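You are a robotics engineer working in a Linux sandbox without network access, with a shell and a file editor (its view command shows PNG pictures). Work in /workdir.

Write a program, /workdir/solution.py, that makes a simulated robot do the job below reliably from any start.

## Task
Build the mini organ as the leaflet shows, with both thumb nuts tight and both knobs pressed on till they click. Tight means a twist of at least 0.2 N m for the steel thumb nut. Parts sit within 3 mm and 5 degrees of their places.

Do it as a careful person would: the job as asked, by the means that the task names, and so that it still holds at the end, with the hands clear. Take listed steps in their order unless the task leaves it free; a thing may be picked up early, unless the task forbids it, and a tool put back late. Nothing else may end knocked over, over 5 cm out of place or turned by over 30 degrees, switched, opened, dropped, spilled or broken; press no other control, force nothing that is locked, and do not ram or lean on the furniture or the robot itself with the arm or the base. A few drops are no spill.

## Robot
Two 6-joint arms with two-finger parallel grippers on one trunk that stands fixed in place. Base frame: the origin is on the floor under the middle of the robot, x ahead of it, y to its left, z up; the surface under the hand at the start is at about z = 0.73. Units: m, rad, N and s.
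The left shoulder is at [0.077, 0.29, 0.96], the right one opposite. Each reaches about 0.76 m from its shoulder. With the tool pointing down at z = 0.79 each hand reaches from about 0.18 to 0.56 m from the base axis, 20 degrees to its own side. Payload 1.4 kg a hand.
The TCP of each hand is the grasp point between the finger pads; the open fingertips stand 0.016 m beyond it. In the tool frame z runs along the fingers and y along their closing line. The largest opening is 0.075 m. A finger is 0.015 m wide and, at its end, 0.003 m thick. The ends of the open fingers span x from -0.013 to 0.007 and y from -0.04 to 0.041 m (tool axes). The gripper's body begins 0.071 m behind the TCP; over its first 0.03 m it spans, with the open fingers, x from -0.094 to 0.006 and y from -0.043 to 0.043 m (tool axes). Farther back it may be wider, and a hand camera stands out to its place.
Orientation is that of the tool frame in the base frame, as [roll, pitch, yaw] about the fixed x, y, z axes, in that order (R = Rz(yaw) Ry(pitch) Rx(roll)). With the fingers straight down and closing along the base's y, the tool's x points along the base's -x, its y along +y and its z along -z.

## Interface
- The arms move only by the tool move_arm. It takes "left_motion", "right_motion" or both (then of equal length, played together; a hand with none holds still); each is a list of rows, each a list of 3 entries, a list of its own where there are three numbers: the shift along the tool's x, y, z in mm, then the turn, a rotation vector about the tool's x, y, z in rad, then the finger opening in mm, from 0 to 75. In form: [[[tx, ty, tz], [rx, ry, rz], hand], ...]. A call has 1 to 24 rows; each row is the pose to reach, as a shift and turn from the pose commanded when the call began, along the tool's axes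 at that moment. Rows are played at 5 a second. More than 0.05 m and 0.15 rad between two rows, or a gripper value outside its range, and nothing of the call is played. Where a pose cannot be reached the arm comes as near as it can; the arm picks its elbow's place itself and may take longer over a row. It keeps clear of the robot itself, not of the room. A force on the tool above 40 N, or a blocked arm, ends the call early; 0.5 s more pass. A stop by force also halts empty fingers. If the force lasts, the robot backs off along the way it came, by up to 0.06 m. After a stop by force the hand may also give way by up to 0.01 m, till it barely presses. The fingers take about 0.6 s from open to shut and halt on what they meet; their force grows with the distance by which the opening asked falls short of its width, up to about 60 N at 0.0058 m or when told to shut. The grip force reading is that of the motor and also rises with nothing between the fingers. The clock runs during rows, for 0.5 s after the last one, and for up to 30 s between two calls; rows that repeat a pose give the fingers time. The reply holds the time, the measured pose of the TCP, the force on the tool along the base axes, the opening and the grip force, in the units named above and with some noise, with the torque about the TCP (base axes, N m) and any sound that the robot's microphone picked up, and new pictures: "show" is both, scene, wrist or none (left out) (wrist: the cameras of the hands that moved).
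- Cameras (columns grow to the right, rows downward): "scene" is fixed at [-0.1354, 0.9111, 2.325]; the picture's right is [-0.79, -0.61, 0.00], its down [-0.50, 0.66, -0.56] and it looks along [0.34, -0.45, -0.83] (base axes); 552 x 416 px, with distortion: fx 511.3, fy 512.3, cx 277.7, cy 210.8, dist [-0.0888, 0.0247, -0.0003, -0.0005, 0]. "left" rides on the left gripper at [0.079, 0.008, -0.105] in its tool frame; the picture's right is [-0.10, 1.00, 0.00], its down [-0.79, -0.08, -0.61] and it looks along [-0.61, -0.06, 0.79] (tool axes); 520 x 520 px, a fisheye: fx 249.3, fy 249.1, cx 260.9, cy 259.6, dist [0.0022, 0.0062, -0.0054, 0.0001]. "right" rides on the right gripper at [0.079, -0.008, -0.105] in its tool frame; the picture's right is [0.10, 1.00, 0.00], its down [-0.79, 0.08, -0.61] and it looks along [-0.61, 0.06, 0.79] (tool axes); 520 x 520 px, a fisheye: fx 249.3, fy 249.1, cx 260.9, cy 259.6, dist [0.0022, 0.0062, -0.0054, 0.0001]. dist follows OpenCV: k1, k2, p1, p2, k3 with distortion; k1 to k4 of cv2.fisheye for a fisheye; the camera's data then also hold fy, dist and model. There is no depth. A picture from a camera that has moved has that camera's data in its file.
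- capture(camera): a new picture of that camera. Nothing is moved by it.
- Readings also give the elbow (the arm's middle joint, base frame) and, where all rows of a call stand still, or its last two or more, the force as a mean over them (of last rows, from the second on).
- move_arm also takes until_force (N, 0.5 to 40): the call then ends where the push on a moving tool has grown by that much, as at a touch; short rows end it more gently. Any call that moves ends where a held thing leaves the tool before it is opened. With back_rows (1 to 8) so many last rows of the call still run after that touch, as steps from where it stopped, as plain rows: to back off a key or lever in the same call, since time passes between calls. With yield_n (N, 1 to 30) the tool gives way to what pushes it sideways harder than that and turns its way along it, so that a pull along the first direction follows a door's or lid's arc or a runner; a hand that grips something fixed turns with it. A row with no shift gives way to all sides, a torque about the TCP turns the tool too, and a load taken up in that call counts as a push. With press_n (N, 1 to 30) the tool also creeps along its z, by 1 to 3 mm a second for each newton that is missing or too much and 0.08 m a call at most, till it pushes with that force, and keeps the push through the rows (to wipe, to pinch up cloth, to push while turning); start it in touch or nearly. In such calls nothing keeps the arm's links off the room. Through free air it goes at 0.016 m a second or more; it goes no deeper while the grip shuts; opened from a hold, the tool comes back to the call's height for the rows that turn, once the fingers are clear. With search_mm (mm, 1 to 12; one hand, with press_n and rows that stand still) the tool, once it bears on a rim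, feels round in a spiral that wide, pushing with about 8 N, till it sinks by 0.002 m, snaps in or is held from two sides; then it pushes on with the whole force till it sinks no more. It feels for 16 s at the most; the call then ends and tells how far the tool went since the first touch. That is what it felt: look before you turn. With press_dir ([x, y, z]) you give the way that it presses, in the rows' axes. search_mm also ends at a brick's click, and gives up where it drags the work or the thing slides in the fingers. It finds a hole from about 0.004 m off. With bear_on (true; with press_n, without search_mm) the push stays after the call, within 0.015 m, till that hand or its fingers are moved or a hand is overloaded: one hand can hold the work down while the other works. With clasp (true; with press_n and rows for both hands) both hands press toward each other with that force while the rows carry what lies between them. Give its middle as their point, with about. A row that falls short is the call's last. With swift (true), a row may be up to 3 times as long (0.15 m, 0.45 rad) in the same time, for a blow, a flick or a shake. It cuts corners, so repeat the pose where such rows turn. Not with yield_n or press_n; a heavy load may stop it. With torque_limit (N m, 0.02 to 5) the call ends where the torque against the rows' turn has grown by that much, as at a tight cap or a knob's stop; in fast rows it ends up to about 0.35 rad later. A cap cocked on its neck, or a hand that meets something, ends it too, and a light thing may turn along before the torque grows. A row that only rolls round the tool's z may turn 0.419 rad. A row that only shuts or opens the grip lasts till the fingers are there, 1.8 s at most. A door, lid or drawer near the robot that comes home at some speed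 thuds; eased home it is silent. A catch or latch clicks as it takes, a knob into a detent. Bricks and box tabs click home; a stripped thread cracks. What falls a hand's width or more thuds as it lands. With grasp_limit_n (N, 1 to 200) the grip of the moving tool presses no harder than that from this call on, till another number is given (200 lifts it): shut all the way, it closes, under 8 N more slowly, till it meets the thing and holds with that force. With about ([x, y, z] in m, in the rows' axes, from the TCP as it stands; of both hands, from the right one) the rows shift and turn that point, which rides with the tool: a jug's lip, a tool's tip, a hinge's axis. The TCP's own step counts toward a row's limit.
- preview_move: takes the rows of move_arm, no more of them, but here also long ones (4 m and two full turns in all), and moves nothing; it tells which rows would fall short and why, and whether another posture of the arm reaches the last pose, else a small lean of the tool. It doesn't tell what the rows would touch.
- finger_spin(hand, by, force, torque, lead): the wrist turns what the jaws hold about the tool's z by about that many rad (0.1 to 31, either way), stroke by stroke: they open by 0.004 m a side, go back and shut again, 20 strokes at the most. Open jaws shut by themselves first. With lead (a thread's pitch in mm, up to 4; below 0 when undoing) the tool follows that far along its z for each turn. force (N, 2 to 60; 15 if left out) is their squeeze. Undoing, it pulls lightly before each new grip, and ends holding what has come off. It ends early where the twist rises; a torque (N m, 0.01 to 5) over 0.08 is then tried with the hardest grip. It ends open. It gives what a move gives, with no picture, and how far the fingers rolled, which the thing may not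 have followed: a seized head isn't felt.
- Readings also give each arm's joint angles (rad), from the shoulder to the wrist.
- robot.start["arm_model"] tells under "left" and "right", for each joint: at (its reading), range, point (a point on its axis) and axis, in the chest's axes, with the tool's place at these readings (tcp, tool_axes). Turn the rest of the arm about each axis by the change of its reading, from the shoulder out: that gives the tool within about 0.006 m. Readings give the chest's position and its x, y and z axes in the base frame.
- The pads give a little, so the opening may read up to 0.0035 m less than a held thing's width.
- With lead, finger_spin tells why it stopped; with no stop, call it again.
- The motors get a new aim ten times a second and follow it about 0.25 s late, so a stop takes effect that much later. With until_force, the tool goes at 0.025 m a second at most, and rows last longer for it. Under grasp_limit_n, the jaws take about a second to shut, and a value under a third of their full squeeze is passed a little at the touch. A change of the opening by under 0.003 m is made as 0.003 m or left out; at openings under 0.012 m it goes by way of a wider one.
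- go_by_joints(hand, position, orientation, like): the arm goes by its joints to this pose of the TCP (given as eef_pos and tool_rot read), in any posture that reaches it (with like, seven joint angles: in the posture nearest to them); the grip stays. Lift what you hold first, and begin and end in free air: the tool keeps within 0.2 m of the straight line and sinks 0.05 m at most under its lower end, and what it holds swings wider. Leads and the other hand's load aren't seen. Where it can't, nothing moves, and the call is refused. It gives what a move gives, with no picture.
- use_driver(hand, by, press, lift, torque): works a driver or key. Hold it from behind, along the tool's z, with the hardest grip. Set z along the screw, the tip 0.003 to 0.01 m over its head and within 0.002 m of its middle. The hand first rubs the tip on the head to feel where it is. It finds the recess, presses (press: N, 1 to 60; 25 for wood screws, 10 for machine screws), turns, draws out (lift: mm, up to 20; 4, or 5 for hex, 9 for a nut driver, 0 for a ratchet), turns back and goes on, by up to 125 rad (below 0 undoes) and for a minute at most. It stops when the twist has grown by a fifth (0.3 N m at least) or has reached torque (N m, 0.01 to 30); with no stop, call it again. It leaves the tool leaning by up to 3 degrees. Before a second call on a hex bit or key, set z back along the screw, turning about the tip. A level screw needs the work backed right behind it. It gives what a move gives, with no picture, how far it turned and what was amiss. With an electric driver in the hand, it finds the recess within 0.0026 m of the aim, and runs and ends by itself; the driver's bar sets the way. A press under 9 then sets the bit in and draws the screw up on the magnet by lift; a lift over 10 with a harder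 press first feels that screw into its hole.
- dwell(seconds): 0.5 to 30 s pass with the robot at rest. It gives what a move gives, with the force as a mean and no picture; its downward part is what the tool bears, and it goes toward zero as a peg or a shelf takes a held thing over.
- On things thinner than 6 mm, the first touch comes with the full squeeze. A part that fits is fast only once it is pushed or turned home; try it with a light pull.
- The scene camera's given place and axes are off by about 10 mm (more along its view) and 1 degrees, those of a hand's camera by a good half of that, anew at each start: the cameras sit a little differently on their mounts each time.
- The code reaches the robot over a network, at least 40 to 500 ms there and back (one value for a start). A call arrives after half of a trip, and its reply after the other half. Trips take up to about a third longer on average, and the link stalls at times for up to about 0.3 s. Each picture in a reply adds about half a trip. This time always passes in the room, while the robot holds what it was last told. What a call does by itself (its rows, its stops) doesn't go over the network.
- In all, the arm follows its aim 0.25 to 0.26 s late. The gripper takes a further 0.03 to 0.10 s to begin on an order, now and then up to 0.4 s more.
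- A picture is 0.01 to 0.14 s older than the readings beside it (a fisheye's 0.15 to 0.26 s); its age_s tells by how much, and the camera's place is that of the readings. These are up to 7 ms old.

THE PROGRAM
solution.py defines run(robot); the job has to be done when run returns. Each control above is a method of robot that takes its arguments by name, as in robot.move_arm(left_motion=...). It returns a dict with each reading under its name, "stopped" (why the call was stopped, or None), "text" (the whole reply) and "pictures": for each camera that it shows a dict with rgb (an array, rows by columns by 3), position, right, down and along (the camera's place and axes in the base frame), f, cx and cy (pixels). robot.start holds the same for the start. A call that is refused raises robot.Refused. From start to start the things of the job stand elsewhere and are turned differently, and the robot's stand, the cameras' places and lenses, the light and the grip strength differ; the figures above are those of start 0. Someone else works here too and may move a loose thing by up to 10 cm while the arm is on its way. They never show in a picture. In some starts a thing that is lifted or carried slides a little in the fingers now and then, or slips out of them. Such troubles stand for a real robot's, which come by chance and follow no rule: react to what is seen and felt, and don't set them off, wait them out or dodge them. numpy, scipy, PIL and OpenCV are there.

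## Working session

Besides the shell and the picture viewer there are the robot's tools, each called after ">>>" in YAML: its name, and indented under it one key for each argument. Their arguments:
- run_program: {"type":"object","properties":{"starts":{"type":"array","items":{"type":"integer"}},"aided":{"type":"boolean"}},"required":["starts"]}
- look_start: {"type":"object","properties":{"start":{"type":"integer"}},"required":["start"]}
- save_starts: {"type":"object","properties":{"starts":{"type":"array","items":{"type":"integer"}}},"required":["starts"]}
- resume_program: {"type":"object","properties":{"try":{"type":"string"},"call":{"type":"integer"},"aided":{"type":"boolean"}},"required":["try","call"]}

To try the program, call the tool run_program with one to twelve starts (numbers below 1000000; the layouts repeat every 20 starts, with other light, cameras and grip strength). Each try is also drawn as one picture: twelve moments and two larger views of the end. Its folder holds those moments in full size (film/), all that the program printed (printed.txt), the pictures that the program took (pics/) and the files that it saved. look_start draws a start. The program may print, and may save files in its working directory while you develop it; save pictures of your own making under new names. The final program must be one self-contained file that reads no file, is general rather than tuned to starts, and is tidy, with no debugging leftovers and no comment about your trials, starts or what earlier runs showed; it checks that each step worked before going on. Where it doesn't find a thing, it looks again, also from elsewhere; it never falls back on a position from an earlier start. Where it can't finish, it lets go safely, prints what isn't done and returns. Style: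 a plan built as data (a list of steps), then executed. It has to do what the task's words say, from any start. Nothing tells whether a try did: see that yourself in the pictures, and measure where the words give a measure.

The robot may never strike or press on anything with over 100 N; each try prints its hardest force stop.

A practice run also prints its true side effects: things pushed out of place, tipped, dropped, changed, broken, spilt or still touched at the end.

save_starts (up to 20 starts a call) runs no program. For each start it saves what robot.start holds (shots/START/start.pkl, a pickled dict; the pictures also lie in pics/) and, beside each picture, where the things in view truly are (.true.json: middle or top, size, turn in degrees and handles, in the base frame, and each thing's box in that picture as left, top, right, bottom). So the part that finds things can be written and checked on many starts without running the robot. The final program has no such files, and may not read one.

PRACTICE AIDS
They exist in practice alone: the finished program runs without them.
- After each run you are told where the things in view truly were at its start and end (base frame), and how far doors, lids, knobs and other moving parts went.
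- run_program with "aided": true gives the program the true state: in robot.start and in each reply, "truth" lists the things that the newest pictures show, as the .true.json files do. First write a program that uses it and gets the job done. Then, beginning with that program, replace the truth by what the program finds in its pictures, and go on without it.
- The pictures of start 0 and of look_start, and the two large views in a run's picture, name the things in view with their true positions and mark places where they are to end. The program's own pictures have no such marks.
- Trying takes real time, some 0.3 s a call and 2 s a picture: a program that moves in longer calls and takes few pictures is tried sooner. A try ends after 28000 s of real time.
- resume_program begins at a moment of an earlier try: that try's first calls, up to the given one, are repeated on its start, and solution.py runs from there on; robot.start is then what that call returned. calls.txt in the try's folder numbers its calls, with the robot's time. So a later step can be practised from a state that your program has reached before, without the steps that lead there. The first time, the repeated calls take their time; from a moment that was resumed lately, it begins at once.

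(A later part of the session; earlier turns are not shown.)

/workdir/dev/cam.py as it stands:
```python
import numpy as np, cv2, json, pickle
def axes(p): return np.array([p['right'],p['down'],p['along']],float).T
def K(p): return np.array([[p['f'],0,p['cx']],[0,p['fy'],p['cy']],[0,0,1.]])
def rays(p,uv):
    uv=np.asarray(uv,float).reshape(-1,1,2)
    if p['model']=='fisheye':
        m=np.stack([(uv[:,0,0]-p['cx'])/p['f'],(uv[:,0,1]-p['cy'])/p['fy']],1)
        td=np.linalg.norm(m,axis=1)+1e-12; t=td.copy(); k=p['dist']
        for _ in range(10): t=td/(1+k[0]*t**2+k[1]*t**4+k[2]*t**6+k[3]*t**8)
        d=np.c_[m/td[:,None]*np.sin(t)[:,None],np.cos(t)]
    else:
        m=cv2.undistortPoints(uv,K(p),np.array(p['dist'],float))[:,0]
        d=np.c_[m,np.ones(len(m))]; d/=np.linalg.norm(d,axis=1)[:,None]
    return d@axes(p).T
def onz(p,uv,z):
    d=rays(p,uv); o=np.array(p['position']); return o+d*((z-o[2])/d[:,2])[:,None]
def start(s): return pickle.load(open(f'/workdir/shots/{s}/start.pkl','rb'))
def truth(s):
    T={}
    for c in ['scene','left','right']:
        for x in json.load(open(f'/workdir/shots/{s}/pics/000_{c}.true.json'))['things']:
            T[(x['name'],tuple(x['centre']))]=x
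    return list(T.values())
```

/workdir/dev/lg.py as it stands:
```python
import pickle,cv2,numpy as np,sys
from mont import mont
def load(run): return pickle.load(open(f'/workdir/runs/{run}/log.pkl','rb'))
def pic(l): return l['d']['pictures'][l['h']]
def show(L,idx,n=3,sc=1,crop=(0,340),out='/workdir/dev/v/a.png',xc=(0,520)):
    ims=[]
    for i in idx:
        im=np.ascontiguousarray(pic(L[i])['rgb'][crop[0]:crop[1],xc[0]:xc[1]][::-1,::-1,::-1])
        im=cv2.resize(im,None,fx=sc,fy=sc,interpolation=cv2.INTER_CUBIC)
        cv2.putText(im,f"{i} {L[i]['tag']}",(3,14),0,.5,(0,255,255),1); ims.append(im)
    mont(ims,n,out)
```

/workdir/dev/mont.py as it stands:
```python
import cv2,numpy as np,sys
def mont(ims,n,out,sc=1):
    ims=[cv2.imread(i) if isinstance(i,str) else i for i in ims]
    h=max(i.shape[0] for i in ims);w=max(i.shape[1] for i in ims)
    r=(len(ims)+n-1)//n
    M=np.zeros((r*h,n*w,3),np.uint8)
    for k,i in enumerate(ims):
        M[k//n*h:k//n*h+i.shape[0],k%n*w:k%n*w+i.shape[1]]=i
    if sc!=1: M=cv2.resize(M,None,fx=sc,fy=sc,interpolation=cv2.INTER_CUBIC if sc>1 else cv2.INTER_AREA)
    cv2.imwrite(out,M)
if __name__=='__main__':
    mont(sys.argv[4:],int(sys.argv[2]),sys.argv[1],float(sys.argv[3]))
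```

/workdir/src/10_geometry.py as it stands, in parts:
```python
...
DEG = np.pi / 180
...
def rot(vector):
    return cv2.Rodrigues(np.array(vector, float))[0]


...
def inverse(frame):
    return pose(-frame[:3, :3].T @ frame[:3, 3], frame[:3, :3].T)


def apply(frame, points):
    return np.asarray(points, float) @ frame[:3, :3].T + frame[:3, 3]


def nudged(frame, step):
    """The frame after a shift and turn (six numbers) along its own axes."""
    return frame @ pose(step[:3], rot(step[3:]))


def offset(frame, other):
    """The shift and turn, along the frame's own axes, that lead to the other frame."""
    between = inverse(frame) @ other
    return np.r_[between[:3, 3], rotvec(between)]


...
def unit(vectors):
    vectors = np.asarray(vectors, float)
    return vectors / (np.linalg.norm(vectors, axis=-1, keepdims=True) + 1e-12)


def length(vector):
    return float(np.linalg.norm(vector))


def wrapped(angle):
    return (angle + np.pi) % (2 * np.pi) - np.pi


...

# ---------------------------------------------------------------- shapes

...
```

View /workdir/dev/v/a.png

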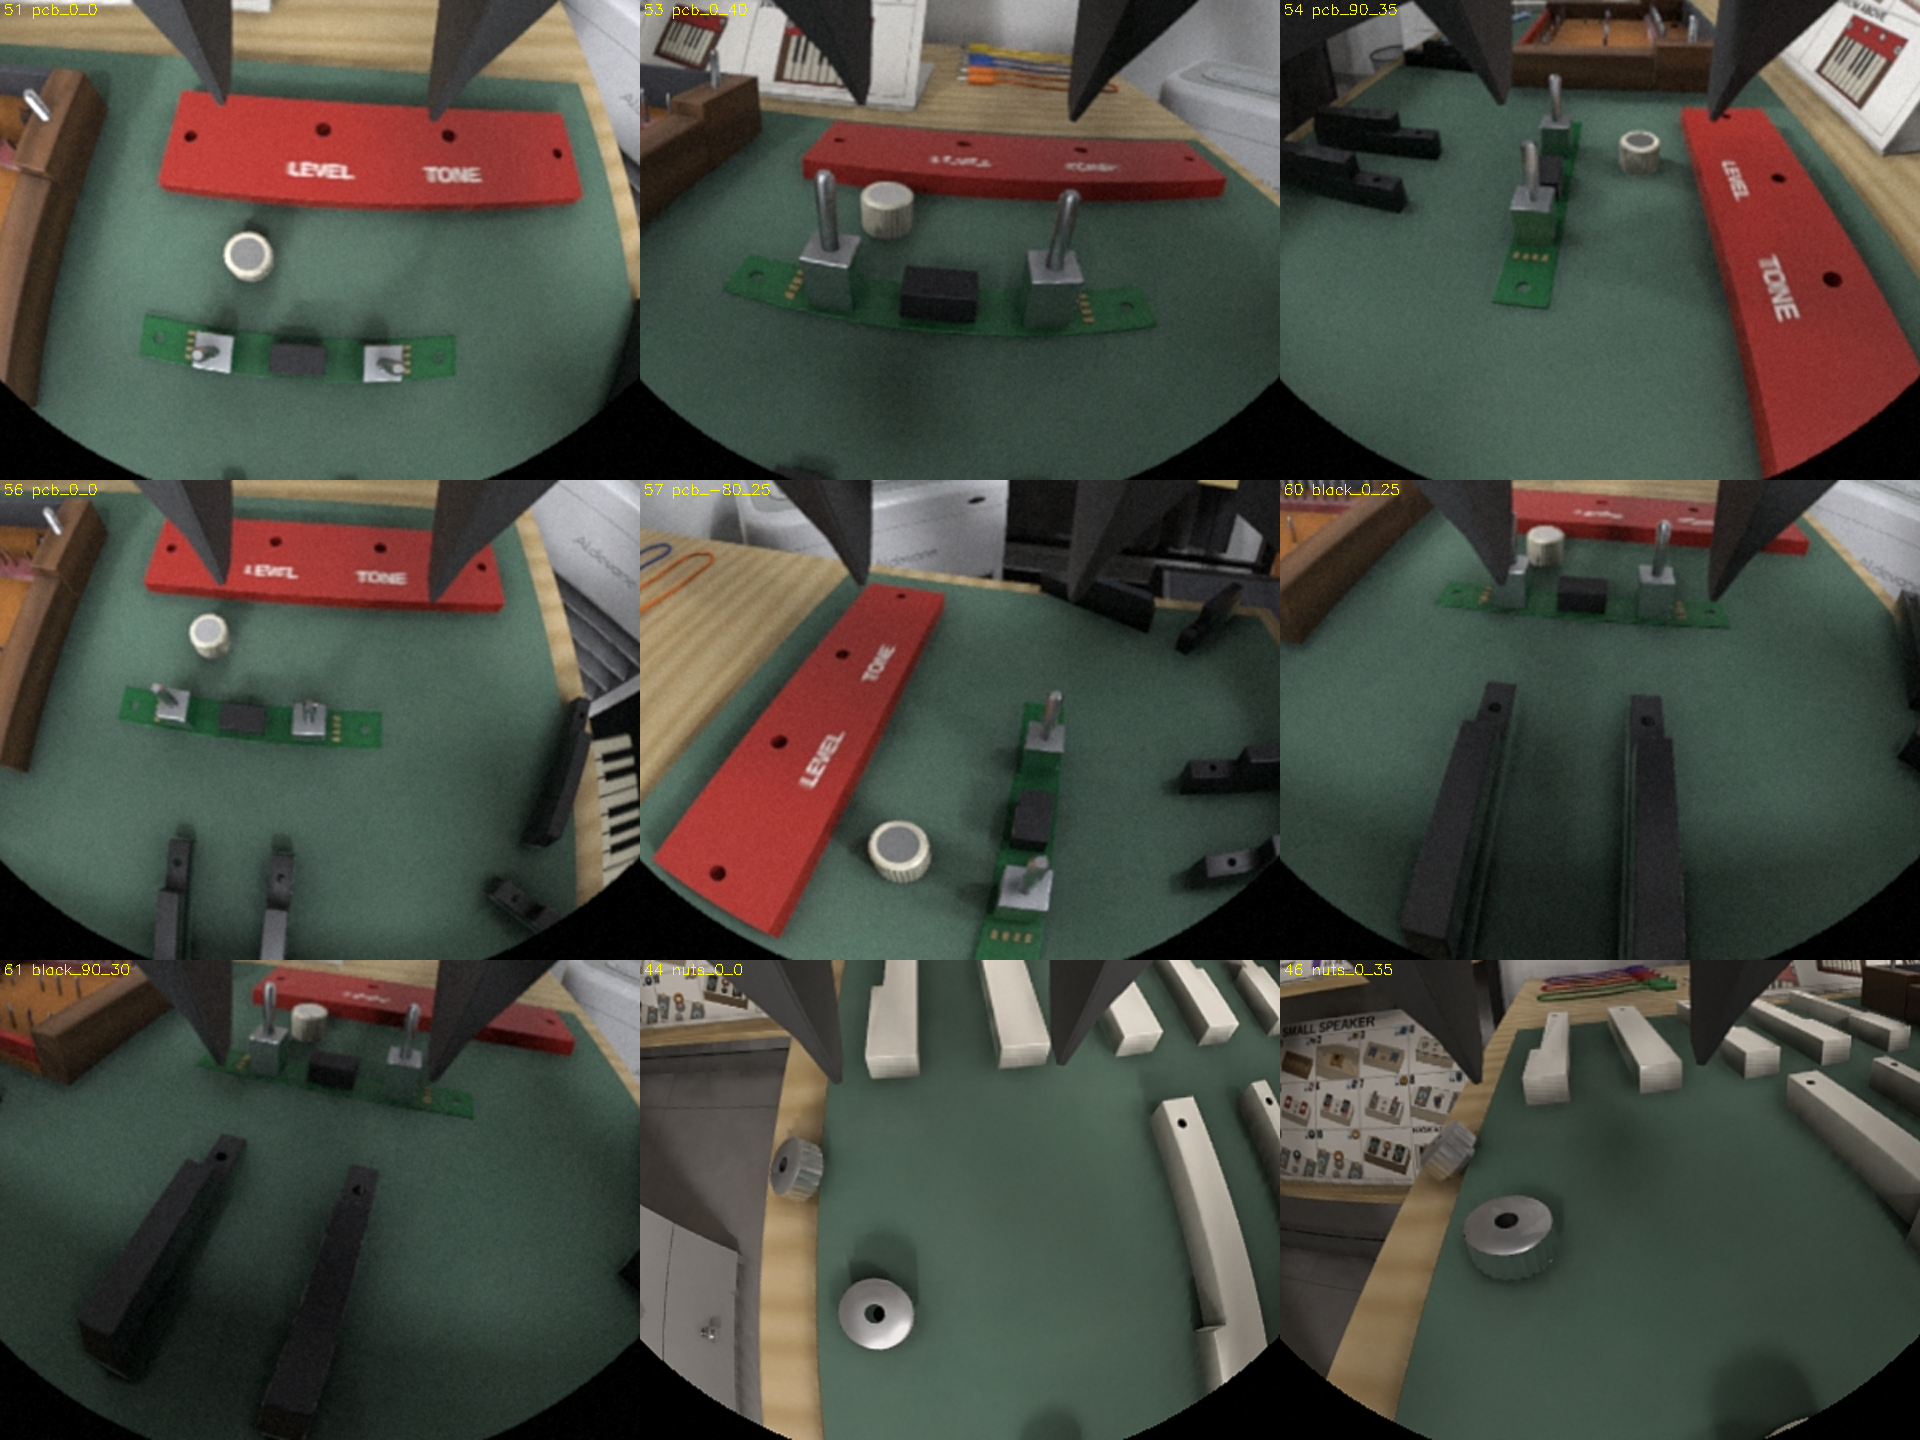

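```bash
cd /workdir && cat > src/00_head.py <<'E'
"""Builds the mini organ with two arms, guided by the cameras on the hands.

All lengths are millimetres and all angles radians. The frame of the case, which every fitted part
shares, has x away from the player, y to the left and z up.
"""
import itertools

import cv2
import numpy as np
from scipy.linalg import block_diag
from scipy.spatial import ConvexHull
from scipy.spatial.transform import Rotation

E
python - <<'E'
s=open('/workdir/src/10_geometry.py').read()
s=s[:s.index('# ---------------------------------------------------------------- shapes')]
s+='''def carrier(frame):
    """The 6 x 6 matrix that takes a small shift and turn from the frame's axes to the outer ones."""
    axes = frame[:3, :3]
    return np.block([[axes, np.cross(frame[:3, 3], axes.T).T], [np.zeros((3, 3)), axes]])


def spread(shifts, turns):
    """Standard deviations of a pose, given in millimetres and degrees."""
    return np.r_[np.broadcast_to(shifts, 3), np.broadcast_to(turns, 3) * DEG]


# ---------------------------------------------------------------- shapes

class Solid:
    """A convex piece of a thing: its planes, and its edges with the normals on both sides."""

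    def __init__(self, corners, paint, traced=True):
        self.corners = np.array(corners, float)
        self.paint, self.traced = paint, traced
        hull = ConvexHull(self.corners)
        self.planes = np.unique(np.round(hull.equations, 5), axis=0)
        self.edges = []
        for i, others in enumerate(hull.neighbors):
            for j in others[others > i]:
                first, second = hull.equations[i, :3], hull.equations[j, :3]
                if first @ second < 0.9999:
                    ends = sorted(set(hull.simplices[i]) & set(hull.simplices[j]))
                    self.edges.append((*self.corners[ends], first, second))

    def distance(self, points):
        """How far the points lie outside, at least; below zero inside."""
        return (self.planes[:, :3] @ points.T + self.planes[:, 3:]).max(0)

    def entry(self, eye, points, swell):
        """The share of the way from the eye to each point at which the swollen solid is met."""
        at_eye = self.planes[:, :3] @ eye + self.planes[:, 3] - swell
        rate = self.planes[:, :3] @ (points - eye).T + 1e-12
        share = -at_eye[:, None] / rate
        enter = np.where(rate < 0, share, 0).max(0)
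        leave = np.where(rate > 0, share, np.inf).min(0)
        return np.where(enter < leave, enter, np.inf)

    def edge_samples(self, spacing):
        """Rows of a point on an edge, the edge's direction and the two normals."""
        start, end, first, second = np.array(self.edges).transpose(1, 0, 2)
        counts = np.round(np.linalg.norm(end - start, axis=1) / spacing).clip(1).astype(int)
        edge = np.repeat(np.arange(len(counts)), counts)
        share = np.concatenate([(np.arange(count) + 0.5) / count for count in counts])[:, None]
        return np.c_[start[edge] + share * (end - start)[edge], unit(end - start)[edge], first[edge], second[edge]]


def box(xs, ys, zs, paint, traced=True):
    return Solid(list(itertools.product(xs, ys, zs)), paint, traced)


def post(x, y, rings, paint, sides=20, traced=True):
    """An upright round solid, given by rings of (height, radius)."""
    angles = np.arange(sides) * 2 * np.pi / sides
    wider = 1 + (np.pi / sides) ** 2 / 3
    return Solid([(x + wider * r * np.cos(a), y + wider * r * np.sin(a), z)
                  for z, r in rings for a in angles], paint, traced)


def hole(x, y, z, radius):
    """The mouth of a hole in a top face."""
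    return post(x, y, [(z - 0.4, radius), (z + 0.01, radius)], 'hole', 8)


class Shape:
    """A thing made of convex solids, with sample points along its edges."""

    def __init__(self, solids, spacing=3.):
        self.solids = solids
        self.corners = np.vstack([solid.corners for solid in solids])
        self.low, self.high = self.corners.min(0), self.corners.max(0)
        self.bounds = box(*zip(self.low, self.high), None)
        self.paints = np.array([solid.paint for solid in solids] + ['air'], object)
        samples = [self.creases(solid, solid.edge_samples(spacing)) for solid in solids]
        self.owner = np.repeat(np.arange(len(solids)), [len(rows) for rows in samples])
        self.points, self.along, self.first, self.second = np.split(np.vstack(samples), 4, axis=1)
        self.traced = np.array([solid.traced for solid in solids])[self.owner]
        self.sharp = (self.first * self.second).sum(1) < 0.75

    def creases(self, solid, rows):
        """The rows without those where another solid of the same paint carries a face on beyond the edge."""
        for other in self.solids:
            if other is not solid and other.paint == solid.paint:
                for side in (0.2, -0.2):
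                    rows = rows[other.distance(rows[:, :3] + side * unit(rows[:, 6:9] - rows[:, 9:])) > 0]
        return rows

    def distance(self, points):
        return np.min([solid.distance(points) for solid in self.solids], axis=0)

    def entries(self, eye, points, swell=0.):
        return np.array([solid.entry(eye, points, swell) for solid in self.solids])

    def hides(self, eye, points, swell):
        hidden = self.bounds.entry(eye, points, swell) < 1
        if hidden.any():
            hidden[hidden] = self.entries(eye, points[hidden], swell).min(0) < 1
        return hidden

    def paints_seen(self, eye, points):
        """The paint that each line of sight meets first, or 'air'."""
        entries = self.entries(eye, points)
        return self.paints[np.where(np.isfinite(entries.min(0)), entries.argmin(0), -1)]

    def edges_seen(self, eye):
        """The numbers of the samples that show from the eye."""
        sight = eye - self.points
        one, two = (sight * self.first).sum(1) > 0, (sight * self.second).sum(1) > 0
        index = np.flatnonzero(self.traced & ((one != two) | (one & two & self.sharp)))
        return index[~self.hides(eye, self.points[index], -0.1)]


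'''
open('/workdir/src/10_geometry.py','w').write(s)
E
cat > src/20_things.py <<'E'
# ---------------------------------------------------------------- the things of the job

MAT_TOP, MAT_THICKNESS = 738., 8.
KEY_PITCH = 23.5
WHITE_PLACES = [82.25 - KEY_PITCH * number for number in range(8)]
BLACK_PLACES = [70.5, 47., 0., -23.5, -47.]
STUD_X, STUD_Y = 61.6, 106.3
SHAFT_X, SHAFT_Y = 72.2, 35.


def case_shape():
    solids = [box((-92, 92), (-94.6, 94.6), (0, 12), 'orange'), box((37.3, 51), (-94.6, 94.6), (12, 20), 'felt'),
              box((-92, -86.3), (-94.6, 94.6), (12, 24), 'red'), box((86.3, 92), (-94.6, 94.6), (12, 42.4), None)]
    for side in (1, -1):
        cheek = (side * 94.6, side * 118)
        solids += [box((31, 92), cheek, (0, 42.7), 'brown'), box((-92, 31), cheek, (0, 34.5), 'brown'),
                   post(STUD_X, side * STUD_Y, [(42.7, 3), (60, 3), (62, 1.8)], None, 12),
                   post(SHAFT_X, side * 66.2, [(12, 5), (16, 5)], None, 12)]
        solids += [box((x - 1.4, x + 1.4), (side * 70.7, side * 94.6), (12, 15.3), None) for x in (-38.35, -19.65)]
    return Shape(solids, 4.)


def white_key_shape(left, right):
    """The key's tail is cut back by so much on the left and on the right."""
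    return Shape([box((-70, -25), (-11, 11), (0, 16), 'white'), box((-25, 70), (right - 11, 11 - left), (0, 16), 'white'),
                  hole(58, 0, 16, 2)])


def black_key_shape():
    cap = [(x, side * y, z) for x, y, z in ((-47, 5.5, 16), (24, 5.5, 16), (-43, 4.5, 27), (24, 4.5, 27)) for side in (1, -1)]
    return Shape([box((-47, 47), (-5.5, 5.5), (0, 16), 'black'), Solid(cap, 'black'), hole(35, 0, 16, 2)], 2.)


def board_shape():
    solids = [box((-11, 11), (-75, 75), (0, 1.6), 'green'), box((-6, 6), (-12, 12), (1.6, 11), 'black')]
    for y in (SHAFT_Y, -SHAFT_Y):
        solids += [box((-7.5, 7.5), (y - 7.5, y + 7.5), (1.6, 20), None), box((-7.5, 7.5), (y - 7.5, y + 7.5), (20, 20.01), 'steel', False),
                   post(0, y, [(20, 3), (48, 3), (50, 1.8)], None, 12)]
    return Shape(solids)


def cover_shape():
    holes = [hole(x, side * y, 12, radius) for x, y, radius in ((0, STUD_Y, 3.4), (10.6, SHAFT_Y, 4)) for side in (1, -1)]
    return Shape([box((-30, 30), (-118, 118), (0, 12), 'red')] + holes, 4.)


def finger_shape(gap, side):
    """Both fingers and the rack that drives one of them, in the tool's frame."""
    levels = ((16, 6.5, -5.6, -0.1, 2.65), (-9.5, 6, -28.4, 0.7, 7.4), (-50, 6.1, -66.4, 3.45, 23.8), (-59.3, 6.1, -66.4, 3.45, 23.8))
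    solids = [Solid([(x, sign * (gap / 2 + y), level[0]) for level in pair for x in level[1:3] for y in level[3:]], 'finger')
              for sign in (1, -1) for pair in zip(levels, levels[1:])]
    solids += [box((-30, 6.1), (side * (gap / 2 - 33.5), side * (gap / 2 + 24)), (-71, -60), None, False),
               box((-70, -22), (-46, 46), (-100, -60), None, False)]
    return Shape(solids, 2.)


SHAPES = {
    'case': case_shape(),
    'board': board_shape(),
    'strip': Shape([box((-7, 7), (-92.5, 92.5), (0, 6.5), 'blue')]),
    'C/F key': white_key_shape(0, 6),
    'D/G/A key': white_key_shape(6, 6),
    'E/B key': white_key_shape(6, 0),
    'high C key': white_key_shape(0, 0),
    'black key': black_key_shape(),
    'cover': cover_shape(),
    'nut': Shape([post(0, 0, [(0, 6), (3, 6)], None, 8, False), post(0, 0, [(3, 11), (14, 11)], None, 16, False),
                  post(0, 0, [(14, 11), (14.05, 11)], 'steel', 32), hole(0, 0, 14.05, 3)]),
    'knob': Shape([post(0, 0, [(0, 10), (16, 10)], 'white', 32), post(0, 0, [(15.6, 7), (16.01, 7)], 'steel', 20)]),
}


E
cat > src/30_view.py <<'E'
# ---------------------------------------------------------------- pictures

# Each paint: the two ends of its range of tints (log of red and of blue over green, less the mat's), the
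# width of that range, and its lowest and highest brightness (log, less that of the mat nearby).
PAINTS = {
    'mat': ((0, 0), (0.02, 0.01), 0.035, -0.4, 0.5),
    'table': ((0.27, -0.1), (0.38, -0.18), 0.035, -1., 1.),
    'brown': ((0.45, -0.04), (0.54, -0.17), 0.035, -1.5, 0.5),
    'orange': ((0.6, -0.27), (0.65, -0.48), 0.045, -1.5, 0.7),
    'felt': ((0.6, 0.1), (0.75, 0.1), 0.06, -1.5, 0.5),
    'red': ((0.9, 0.08), (1.35, 0.03), 0.08, -1.5, 0.3),
    'green': ((-0.22, -0.15), (-0.6, -0.35), 0.05, -1., 0.5),
    'blue': ((0.1, 0.27), (0.14, 0.24), 0.035, -0.4, 1.),
    'white': ((0.19, 0.02), (0.26, 0.08), 0.035, 0., 1.5),
    'steel': ((0.2, 0.15), (0.23, 0.18), 0.035, 0., 1.5),
    'black': ((0.1, 0.07), (0.26, 0.18), 0.04, -2., -0.3),
}
PICTURE_RIM = 272


class View:
    """One picture of a hand's fisheye camera, with its edges and the chance of each paint at each pixel."""

    def __init__(self, picture):
        self.lens = picture
        rgb = picture['rgb'].astype(np.float32)
        self.grey = rgb.mean(2)
        smooth = cv2.GaussianBlur(rgb, (0, 0), 0.6)
        self.slopes = [cv2.Sobel(smooth, -1, *order, scale=1 / 8) for order in ((1, 0), (0, 1))]
        self.grain = float(np.median(np.linalg.norm(self.slopes[0][40:300:3, 100:420:3], axis=2)))
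        self.chances = self.paint_chances(cv2.GaussianBlur(rgb, (0, 0), 1.) + 8)

    def paint_chances(self, rgb):
        red, green, blue = cv2.split(np.log(rgb))
        red, blue = red - green + 0.21, blue - green + 0.15
        for width in (0.12, 0.07):
            mat = (red ** 2 + blue ** 2 < width ** 2) & (rgb[..., 1] > 30)
            if mat.mean() > 0.015:
                red, blue = red - np.median(red[mat][::7]), blue - np.median(blue[mat][::7])
        usual = np.median(green[mat][::7]) if mat.mean() > 0.015 else np.float32(4.3)
        sums = cv2.resize(np.dstack([mat * (green - usual), mat]), None, fx=1 / 8, fy=1 / 8, interpolation=cv2.INTER_AREA)
        sums = cv2.GaussianBlur(sums, (0, 0), 2.5)
        bright = green - usual - cv2.resize(sums[..., 0] / (sums[..., 1] + 0.02), green.shape[::-1])
        noise = (0.6 * self.grain / rgb[..., 1]) ** 2
        chances = {}
        for paint, ((red0, blue0), (red1, blue1), width, darkest, brightest) in PAINTS.items():
            u, v, du, dv = red - red0, blue - blue0, red1 - red0, blue1 - blue0
            share = ((u * du + v * dv) / (du * du + dv * dv)).clip(0, 1)
            away = ((u - share * du) ** 2 + (v - share * dv) ** 2) / (width ** 2 + noise)
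            away += ((bright - bright.clip(darkest, brightest)) / 0.2) ** 2
            chances[paint] = np.square(np.square(1 / (1 + away / 8)))
        total = sum(chances.values()) + 0.01
        chances = {paint: chance / total for paint, chance in chances.items()}
        chances['finger'] = chances['black'] + chances['steel'] * (green < usual + 0.1)
        return chances

    def project(self, points):
        """The pixels of points that are given in the camera's frame."""
        off_axis = np.hypot(points[..., 0], points[..., 1]) + 1e-9
        angle = np.arctan2(off_axis, points[..., 2])
        scale = angle * np.polyval([*self.lens['dist'][::-1], 1], angle * angle) / off_axis
        return np.stack([self.lens['cx'] + self.lens['f'] * scale * points[..., 0],
                         self.lens['cy'] + self.lens['fy'] * scale * points[..., 1]], -1)

    def holds(self, pixels):
        inside = ((pixels > 4) & (pixels < np.array(self.grey.shape[::-1]) - 5)).all(-1)
        return inside & (np.linalg.norm(pixels - (self.lens['cx'], self.lens['cy']), axis=-1) < PICTURE_RIM)

    @staticmethod
    def read(image, pixels, method=cv2.INTER_LINEAR):
        """The image's values at a table of pixels."""
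        return cv2.remap(image, pixels.astype(np.float32), None, method)

    def edges_near(self, pixels, normals, reach):
        """For each search line, where edges cross it and how clear they are (0 to 1), at every half pixel."""
        steps = np.arange(-reach - 0.5, reach + 0.6, 0.5)
        lines = pixels[:, None] + normals[:, None] * steps[:, None]
        along_u, along_v = (self.read(slope, lines, cv2.INTER_CUBIC) for slope in self.slopes)
        u, v = normals.T[:, :, None, None].astype(np.float32)
        across = np.linalg.norm(along_u * u + along_v * v, axis=2)
        askew = np.linalg.norm(along_u * v - along_v * u, axis=2)[:, 1:-1]
        before, here, after = across[:, :-2], across[:, 1:-1], across[:, 2:]
        strength = (here - askew - self.grain).clip(0) * ((here > before) & (here >= after))
        clear = strength / (strength + 1 + self.grain) * np.sqrt(here / (here.max(1, keepdims=True) + 1e-6))
        places = steps[1:-1] + (0.25 * (before - after) / np.minimum(before - 2 * here + after, -1e-6)).clip(-0.5, 0.5)
        return places, clear


class Match:
    """A shape laid over a picture and moved till it fits. Poses are given in the camera's frame.

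    `doubt` is the covariance of the expected pose, and `covers` lists the shapes and poses that may hide it.
    """

    MOST_SAMPLES = 400

    def __init__(self, view, shape, expected, doubt, covers):
        self.view, self.shape, self.expected, self.doubt, self.covers = view, shape, expected, doubt, covers
        self.pose, self.firmness = expected, np.linalg.inv(doubt)
        self.random = np.random.default_rng(0)
        self.edges = self.paint = self.clear = 0.
        self.information = np.zeros((6, 6))
        self.pick_samples()

    @property
    def eye(self):
        return inverse(self.pose)[:3, 3]

    @property
    def step(self):
        return offset(self.expected, self.pose)

    @property
    def surprise(self):
        return float(np.sqrt(self.step @ self.firmness @ self.step))

    def in_sight(self, points):
        points = apply(self.pose, points)
        seen = self.view.holds(self.view.project(points))
        for shape, frame in self.covers:
            back = inverse(frame)
            seen[seen] = ~shape.hides(back[:3, 3], apply(back, points[seen]), 0.5)
        return seen

    def pick_samples(self):
        index = self.shape.edges_seen(self.eye)
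        seen = self.in_sight(self.shape.points[index])
        self.shown, self.index = seen.mean(), index[seen]
        if len(self.index) > self.MOST_SAMPLES:
            self.index = self.index[np.linspace(0, len(self.index) - 1, self.MOST_SAMPLES).astype(int)]
        self.visible = len(self.index) >= 16 and self.shown > 0.12

    def motion(self, points):
        """The pixels of the points, and how these move with each of the six numbers of the pose."""
        seen = apply(self.pose, points)
        pixels = self.view.project(seen)
        shifts = (self.view.project(seen[:, None] + 0.01 * self.pose[:3, :3].T) - pixels[:, None]).transpose(0, 2, 1) / 0.01
        return pixels, np.concatenate([shifts, np.cross(points[:, None], shifts)], axis=2)

    def search_lines(self):
        pixels, motion = self.motion(self.shape.points[self.index])
        along = unit(np.einsum('nij,nj->ni', motion[..., :3], self.shape.along[self.index]))
        normals = along[:, ::-1] * (-1, 1)
        return pixels, normals, np.einsum('ni,nij->nj', normals, motion)

    def probes(self, nearest, farthest):
        """Points so many pixels to both sides of the edges: (points, paint, whether it should show there)."""
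        points = self.shape.points[self.index]
        sight = points - self.eye
        aside = unit(np.cross(sight, self.shape.along[self.index])) * np.linalg.norm(sight, axis=1)[:, None]
        aside *= self.random.uniform(nearest, farthest, (len(points), 1)) / self.view.lens['f']
        points = np.vstack([points + aside, points - aside])
        met = self.shape.paints_seen(self.eye, points)
        paints = np.where(met == 'air', np.tile(self.shape.paints[self.shape.owner[self.index]], 2), met)
        keep = np.array([paint in self.view.chances for paint in paints]) & self.in_sight(points)
        return points[keep], paints[keep], met[keep] != 'air'

    def agreement(self, pixels, paints, inside):
        """How well each probe agrees with the picture, for a table of pixels with a column for each."""
        chance = np.zeros(pixels.shape[:2], np.float32)
        for paint in set(paints):
            chance[:, paints == paint] = self.view.read(self.view.chances[paint], pixels[:, paints == paint])
        return np.where(inside, chance, 1 - chance)

    def fit_paint(self, blur):
        """A random search for the pose at which the paints agree best."""
        points, paints, inside = self.probes(1, min(2 + blur, 8))
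        if len(points) < 12:
            return
        few = self.random.permutation(len(points))[:150]
        pixels, motion = self.motion(points[few])
        start = self.step
        mean, doubt = np.zeros(6), self.doubt * 1.5
        for _ in range(4 + int(np.log2(blur))):
            steps = self.random.multivariate_normal(mean, doubt, 250, method='cholesky')
            moved = pixels + (steps @ motion.reshape(-1, 6).T).reshape(len(steps), -1, 2)
            score = self.agreement(moved, paints[few], inside[few]).mean(1)
            score -= 0.002 * ((start + steps) @ self.firmness * (start + steps)).sum(1)
            best = steps[np.argsort(score)[-20:]]
            mean, doubt = best[-8:].mean(0), 0.85 * np.cov(best.T) + 0.15 * doubt
        self.pose = nudged(self.pose, mean)
        self.pick_samples()

    def fit_edges(self, reach):
        """Moves the shape onto the edges that lie within so many pixels."""
        pixels, normals, motion = self.search_lines()
        places, clear = self.view.edges_near(pixels, normals, reach)
        rows, start, step = np.arange(len(pixels)), self.step, np.zeros(6)
        for width in reach * np.array([0.6, 0.45, 0.35, 0.3]):
            weights = clear / (1 + ((places - (motion @ step)[:, None]) / width) ** 2) ** 2
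            best = weights.argmax(1)
            weighted = motion.T * weights[rows, best] * min(1, 40 / len(rows)) / (width / 2) ** 2
            self.information = weighted @ motion
            step = np.linalg.solve(self.information + self.firmness, weighted @ places[rows, best] - self.firmness @ start)
        self.hits = ((clear / 0.5).clip(0, 1) * np.exp(-(places - (motion @ step)[:, None]) ** 2 / 1.3)).max(1)
        self.edges = float(self.hits.mean())
        self.pose = nudged(self.pose, step)

    def fit(self):
        if self.visible:
            motion = self.search_lines()[2]
            self.blur = blur = float(np.sqrt(np.percentile((motion @ self.doubt * motion).sum(1), 90)))
            if blur > 1.5:
                self.fit_paint(blur)
        if self.visible:
            for reach in (5, 3, 2, 2):
                self.fit_edges(reach)
            points, paints, inside = self.probes(1.5, 4)
            if inside.any():
                agreed = self.agreement(self.view.project(apply(self.pose, points))[None], paints, inside)[0]
                self.paint, self.clear = agreed[inside].mean(), agreed[~inside].sum() / max(1, (~inside).sum())
        return self


E
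cat > src/40_belief.py <<'E'
# ---------------------------------------------------------------- the arms' joints

class Chain:
    """The six joints of one arm: a yaw, three pitches, a sideways tilt and a roll."""

    USED = [0, 1, 3, 4, 5, 6]

    def __init__(self, start, name):
        model = start['arm_model'][name]
        chest = pose(np.array(start['chest position']) * 1000, Rotation.from_matrix(np.array(start['chest axes']).T).as_matrix())
        self.home = np.array(model['at'])[self.USED]
        self.limits = np.array(model['range'])[self.USED]
        self.points = apply(chest, np.array(model['point'])[self.USED] * 1000)
        self.axes = unit(np.array(model['axis'])[self.USED] @ chest[:3, :3].T)
        self.tool = chest @ pose(np.array(model['tcp']) * 1000, Rotation.from_matrix(np.array(model['tool_axes']).T).as_matrix())

    def forward(self, joints):
        """The tool's pose, and for each joint a point on its axis and the axis."""
        frame, points, axes = np.eye(4), [], []
        for point, axis, angle in zip(self.points, self.axes, joints - self.home):
            points.append(apply(frame, point))
            axes.append(frame[:3, :3] @ axis)
            turned = rot(axis * angle)
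            frame = frame @ pose(point - turned @ point, turned)
        return frame @ self.tool, np.array(points), np.array(axes)

    def solve(self, tools):
        """The joint angles for a stack of tool poses, with the elbow up; not a number where there are none."""
        def angle_about(axis, start, end):
            return np.arctan2(np.cross(start, end) @ axis, (start * end).sum(-1) - (start @ axis) * (end @ axis))

        def turned(axis, angles, vectors):
            return Rotation.from_rotvec(np.outer(angles, axis)).apply(vectors)

        moves = np.reshape(tools, (-1, 4, 4)) @ inverse(self.tool)
        base, shoulder, elbow, wrist, _, on_roll = self.points
        yaw, pitch, _, _, tilt, roll = self.axes
        centre = on_roll + roll * ((self.points[4] - on_roll) @ roll)
        centres = moves[:, :3, :3] @ centre + moves[:, :3, 3]
        swing = angle_about(yaw, centre - base, centres - base)
        rolls = turned(yaw, -swing, moves[:, :3, :3] @ roll)
        tilts = unit(np.cross(pitch, rolls)) * np.sign(np.cross(pitch, roll) @ tilt)
        bend = angle_about(pitch, tilt, tilts)
        span = turned(yaw, -swing, centres - base) + base - turned(pitch, bend, centre - wrist) - shoulder
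        upper, lower = elbow - shoulder, wrist - elbow
        cosine = ((span * span).sum(1) - upper @ upper - lower @ lower) / (2 * length(upper) * length(lower))
        folded = angle_about(pitch, upper, lower)
        fold = np.sign(folded) * np.arccos(cosine.clip(-1, 1)) - folded
        lift = angle_about(pitch, upper + turned(pitch, fold, lower), span)
        sway = angle_about(tilt, roll, turned(pitch, -bend, rolls))
        twist = angle_about(roll, np.einsum('nji,nj->ni', moves[:, :3, :3], turned(yaw, swing, tilts)), tilt)
        joints = wrapped(self.home + np.c_[swing, lift, fold, bend - lift - fold, sway, twist])
        return np.where((abs(cosine) < 1)[:, None], joints, np.nan)


# ---------------------------------------------------------------- what is known, and how well

class Belief:
    """A Kalman filter over the errors of both arms and the poses of all things."""

    def __init__(self):
        self.doubt, self.members = np.zeros((0, 0)), []

    def enrol(self, member, deviations):
        member.slot = slice(len(self.doubt), len(self.doubt) + len(deviations))
        self.doubt = block_diag(self.doubt, np.diag(deviations ** 2))
        self.members.append(member)

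    def loosen(self, member, deviations, kept=1.):
        """Adds doubt to a member, and keeps only a share of what was known about it."""
        self.doubt[:, member.slot] *= kept
        self.doubt.T[:, member.slot] *= kept
        self.doubt[member.slot, member.slot] += np.diag(deviations ** 2)

    def widened(self, member, columns):
        matrix = np.zeros((6, len(self.doubt)))
        matrix[:, member.slot] = columns
        return matrix

    def learn(self, link, match):
        """Takes in a match; the link tells how its pose depends on all the errors."""
        gain = self.doubt @ link.T @ match.firmness
        self.doubt -= gain @ (match.doubt - np.linalg.inv(match.firmness + match.information)) @ gain.T
        self.doubt = (self.doubt + self.doubt.T) / 2
        steps = gain @ match.step
        for member in self.members:
            member.correct(steps[member.slot])


class Thing:
    """A thing of the job. Its pose is kept in the frame of what carries it: a hand, the case or nothing."""

    def __init__(self, belief, kind, frame, deviations):
        self.belief, self.kind, self.local, self.parent = belief, kind, frame, None
        belief.enrol(self, deviations)

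    @property
    def shape(self):
        return SHAPES[self.kind]

    @property
    def pose(self):
        return self.parent.pose @ self.local if self.parent else self.local

    def correct(self, step):
        self.local = nudged(self.local, step)

    def sway(self):
        """How its pose in the room depends on all the errors."""
        return self.belief.widened(self, carrier(self.pose)) + (self.parent.sway() if self.parent else 0)

    def pass_to(self, parent, deviations):
        frame, before = self.pose, self.sway()
        self.parent, self.local = parent, inverse(parent.pose) @ frame if parent else frame
        change = np.eye(len(self.belief.doubt))
        change[self.slot] += carrier(inverse(frame)) @ (before - self.sway())
        self.belief.doubt = change @ self.belief.doubt @ change.T
        self.belief.loosen(self, deviations)


class Hand:
    """Where a hand and its camera truly are: the readings, corrected by what the pictures have taught."""

    BASE, ZERO, SAG, GEAR, LASH, PLAY, FLANGE, MOUNT = (slice(6 * n, 6 * n + 6) for n in range(8))
    ERRORS = np.r_[spread(2, 0.2), np.array([1.2, 1.2, 1.2, 2.5, 2.5, 2.5]) * DEG, np.array([0.01, 1, 1, 0.5, 0.5, 0.2]) * DEG,
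                   np.full(6, 0.003), np.full(6, 0.15 * DEG), np.full(6, 0.12 * DEG), spread(1, 0.2), spread(3.5, 0.6)]

    def __init__(self, belief, start, name):
        self.belief, self.name, self.side = belief, name, 1 if name == 'left' else -1
        self.chain = Chain(start, name)
        self.errors = np.zeros(len(self.ERRORS))
        belief.enrol(self, self.ERRORS)
        self.joints, self.slack = self.chain.home, np.zeros(6)
        self.take_readings(start)
        picture = start['pictures'][name]
        axes = Rotation.from_matrix(np.array([picture['right'], picture['down'], picture['along']]).T).as_matrix()
        self.given_mount = inverse(self.reading) @ pose(np.array(picture['position']) * 1000, axes)

    def take_readings(self, reply):
        axes = Rotation.from_euler('xyz', reply[self.name + '_tool_rot']).as_matrix()
        self.reading = pose(np.array(reply[self.name + '_eef_pos']) * 1000, axes)
        self.gap = reply[self.name + '_finger_gap'] * 1000
        joints = np.array(reply[self.name + '_joint angles'])[Chain.USED]
        self.slack = (self.slack + (joints - self.joints) / (0.15 * DEG)).clip(-1, 1)
        kept = np.ones(len(self.errors))
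        kept[self.PLAY] = np.exp(-length(joints - self.joints) / 0.3)
        self.errors *= kept
        self.belief.loosen(self, self.ERRORS * np.sqrt(1 - kept ** 2), kept)
        self.joints = joints
        self.correct(0)

    def bending(self, joints):
        """What each kind of joint error adds to the joint angles, for each unit of it."""
        tool, points, axes = self.chain.forward(joints)
        masses = np.vstack([points[2:4], apply(tool, (-44, 0, -110))])
        weights = np.array([[1, 1, 1], [0.4, 0.3, 0.5], [0, 0.4, 0.7], [0, 0, 2], [0, 0, 2], [0, 0, 2]])
        load = (np.cross(axes[:, None], masses - points[:, None])[..., 2] * weights).sum(1) / 300
        return np.array([np.ones(6), load, joints - self.chain.home, self.slack, np.ones(6)])

    def corrected(self, reading, joints):
        """The true pose of the tool for a reading."""
        true = joints + (self.bending(joints) * self.errors[self.ZERO.start:self.PLAY.stop].reshape(-1, 6)).sum(0)
        bent = self.chain.forward(true)[0] @ inverse(self.chain.forward(joints)[0])
        return nudged(nudged(np.eye(4), self.errors[self.BASE]) @ bent @ reading, self.errors[self.FLANGE])

    def correct(self, step):
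        self.errors += step
        self.pose = self.corrected(self.reading, self.joints)

    @property
    def mount(self):
        return nudged(self.given_mount, self.errors[self.MOUNT])

    @property
    def camera(self):
        return self.pose @ self.mount

    def sway(self):
        """How the tool's pose in the room depends on all the errors."""
        _, points, axes = self.chain.forward(self.joints)
        twists = np.c_[np.cross(points, axes), axes].T
        columns = [np.eye(6), *(twists * row for row in self.bending(self.joints)), carrier(self.pose), np.zeros((6, 6))]
        return self.belief.widened(self, np.hstack(columns))

    def camera_sway(self):
        columns = np.zeros((6, len(self.errors)))
        columns[:, self.MOUNT] = carrier(self.camera)
        return self.sway() + self.belief.widened(self, columns)


E
cat > dev/core.py <<'E'
import os
os.environ.setdefault('OPENBLAS_NUM_THREADS','1')
import glob,time,sys,pickle
for _f in sorted(glob.glob('/workdir/src/[0-9]*.py')): exec(compile(open(_f).read(),_f,'exec'))
from lg import load,pic,show
from mont import mont
import cam
np.set_printoptions(precision=2,suppress=True,linewidth=200)
def draw(picture,matches,sc=2,crop=(0,360),xc=(0,520),label='',gamma=.75):
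    im=cv2.resize(np.ascontiguousarray((255*(picture['rgb'][...,::-1]/255.)**gamma).astype(np.uint8)),None,fx=sc,fy=sc,interpolation=cv2.INTER_CUBIC)
    for m in matches:
        if not len(m.index): continue
        uv=m.search_lines()[0]; hits=getattr(m,'hits',np.zeros(len(uv)))
        for q,hh in zip(uv,hits):
            cv2.circle(im,tuple(np.round(((q+.5)*sc-.5)*8).astype(int)),7,(0,255,0) if hh>.5 else (255,0,255),-1,cv2.LINE_AA,3)
    im=np.ascontiguousarray(im[int(crop[0]*sc):int(crop[1]*sc),int(xc[0]*sc):int(xc[1]*sc)][::-1,::-1]); cv2.putText(im,label,(3,14),0,.5,(0,255,255),1)
    return im
PC=dict(mat=(60,110,60),table=(120,190,220),brown=(30,60,110),orange=(0,140,255),felt=(160,60,200),red=(0,0,255),green=(0,255,0),blue=(255,120,0),white=(255,255,255),steel=(255,255,0),black=(90,0,90))
def classes(v,crop=(0,360)):
    im=sum(v.chances[k][...,None]*np.array(c) for k,c in PC.items()).astype(np.uint8)
    return np.ascontiguousarray(im[crop[0]:crop[1]][::-1,::-1])
E
cd dev && python - <<'E'
from core import *
L=load('004_start11');ims=[]
for p in [pic(L[i]) for i in (26,44,54,60,65)]+[cam.start(s)['pictures'][h] for s,h in((13,'left'),(15,'left'),(12,'right'))]:
    t=time.time();v=View(p);print(round(time.time()-t,3),round(v.grain,2))
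    ims+=[draw(p,[],1,gamma=1),classes(v)]
mont(ims,4,'v/a.png')
for s in (0,7):
  for h in ('left','right'):
    c=Chain(cam.start(s),h);q=np.array([.5,.5,1.2,1,1.5,0])+np.random.uniform(-.6,.6,(200,6));T=np.array([c.forward(x)[0] for x in q]);t=time.time();r=c.solve(T);print(time.time()-t,abs(r-q).max(0)*1000,np.abs([offset(a,c.forward(b)[0]) for a,b in zip(T,r)]).max(0))
E
```

```text
0.083 1.47
0.067 0.8
0.051 1.62
0.048 1.45
0.055 0.69
0.054 1.64
0.047 1.82
0.051 1.5
0.0015044212341308594 [0.12 0.04 0.05 0.07 0.12 0.07] [0.01 0.03 0.02 0.   0.   0.  ]
0.00075531005859375 [0.04 0.04 0.07 0.07 0.04 0.04] [0.01 0.01 0.01 0.   0.   0.  ]
0.0010066032409667969 [0.07 0.19 0.3  0.26 0.06 0.09] [0.02 0.02 0.03 0.   0.   0.  ]
0.0010685920715332031 [0.07 0.09 0.19 0.23 0.07 0.1 ] [0.02 0.02 0.02 0.   0.   0.  ]
```

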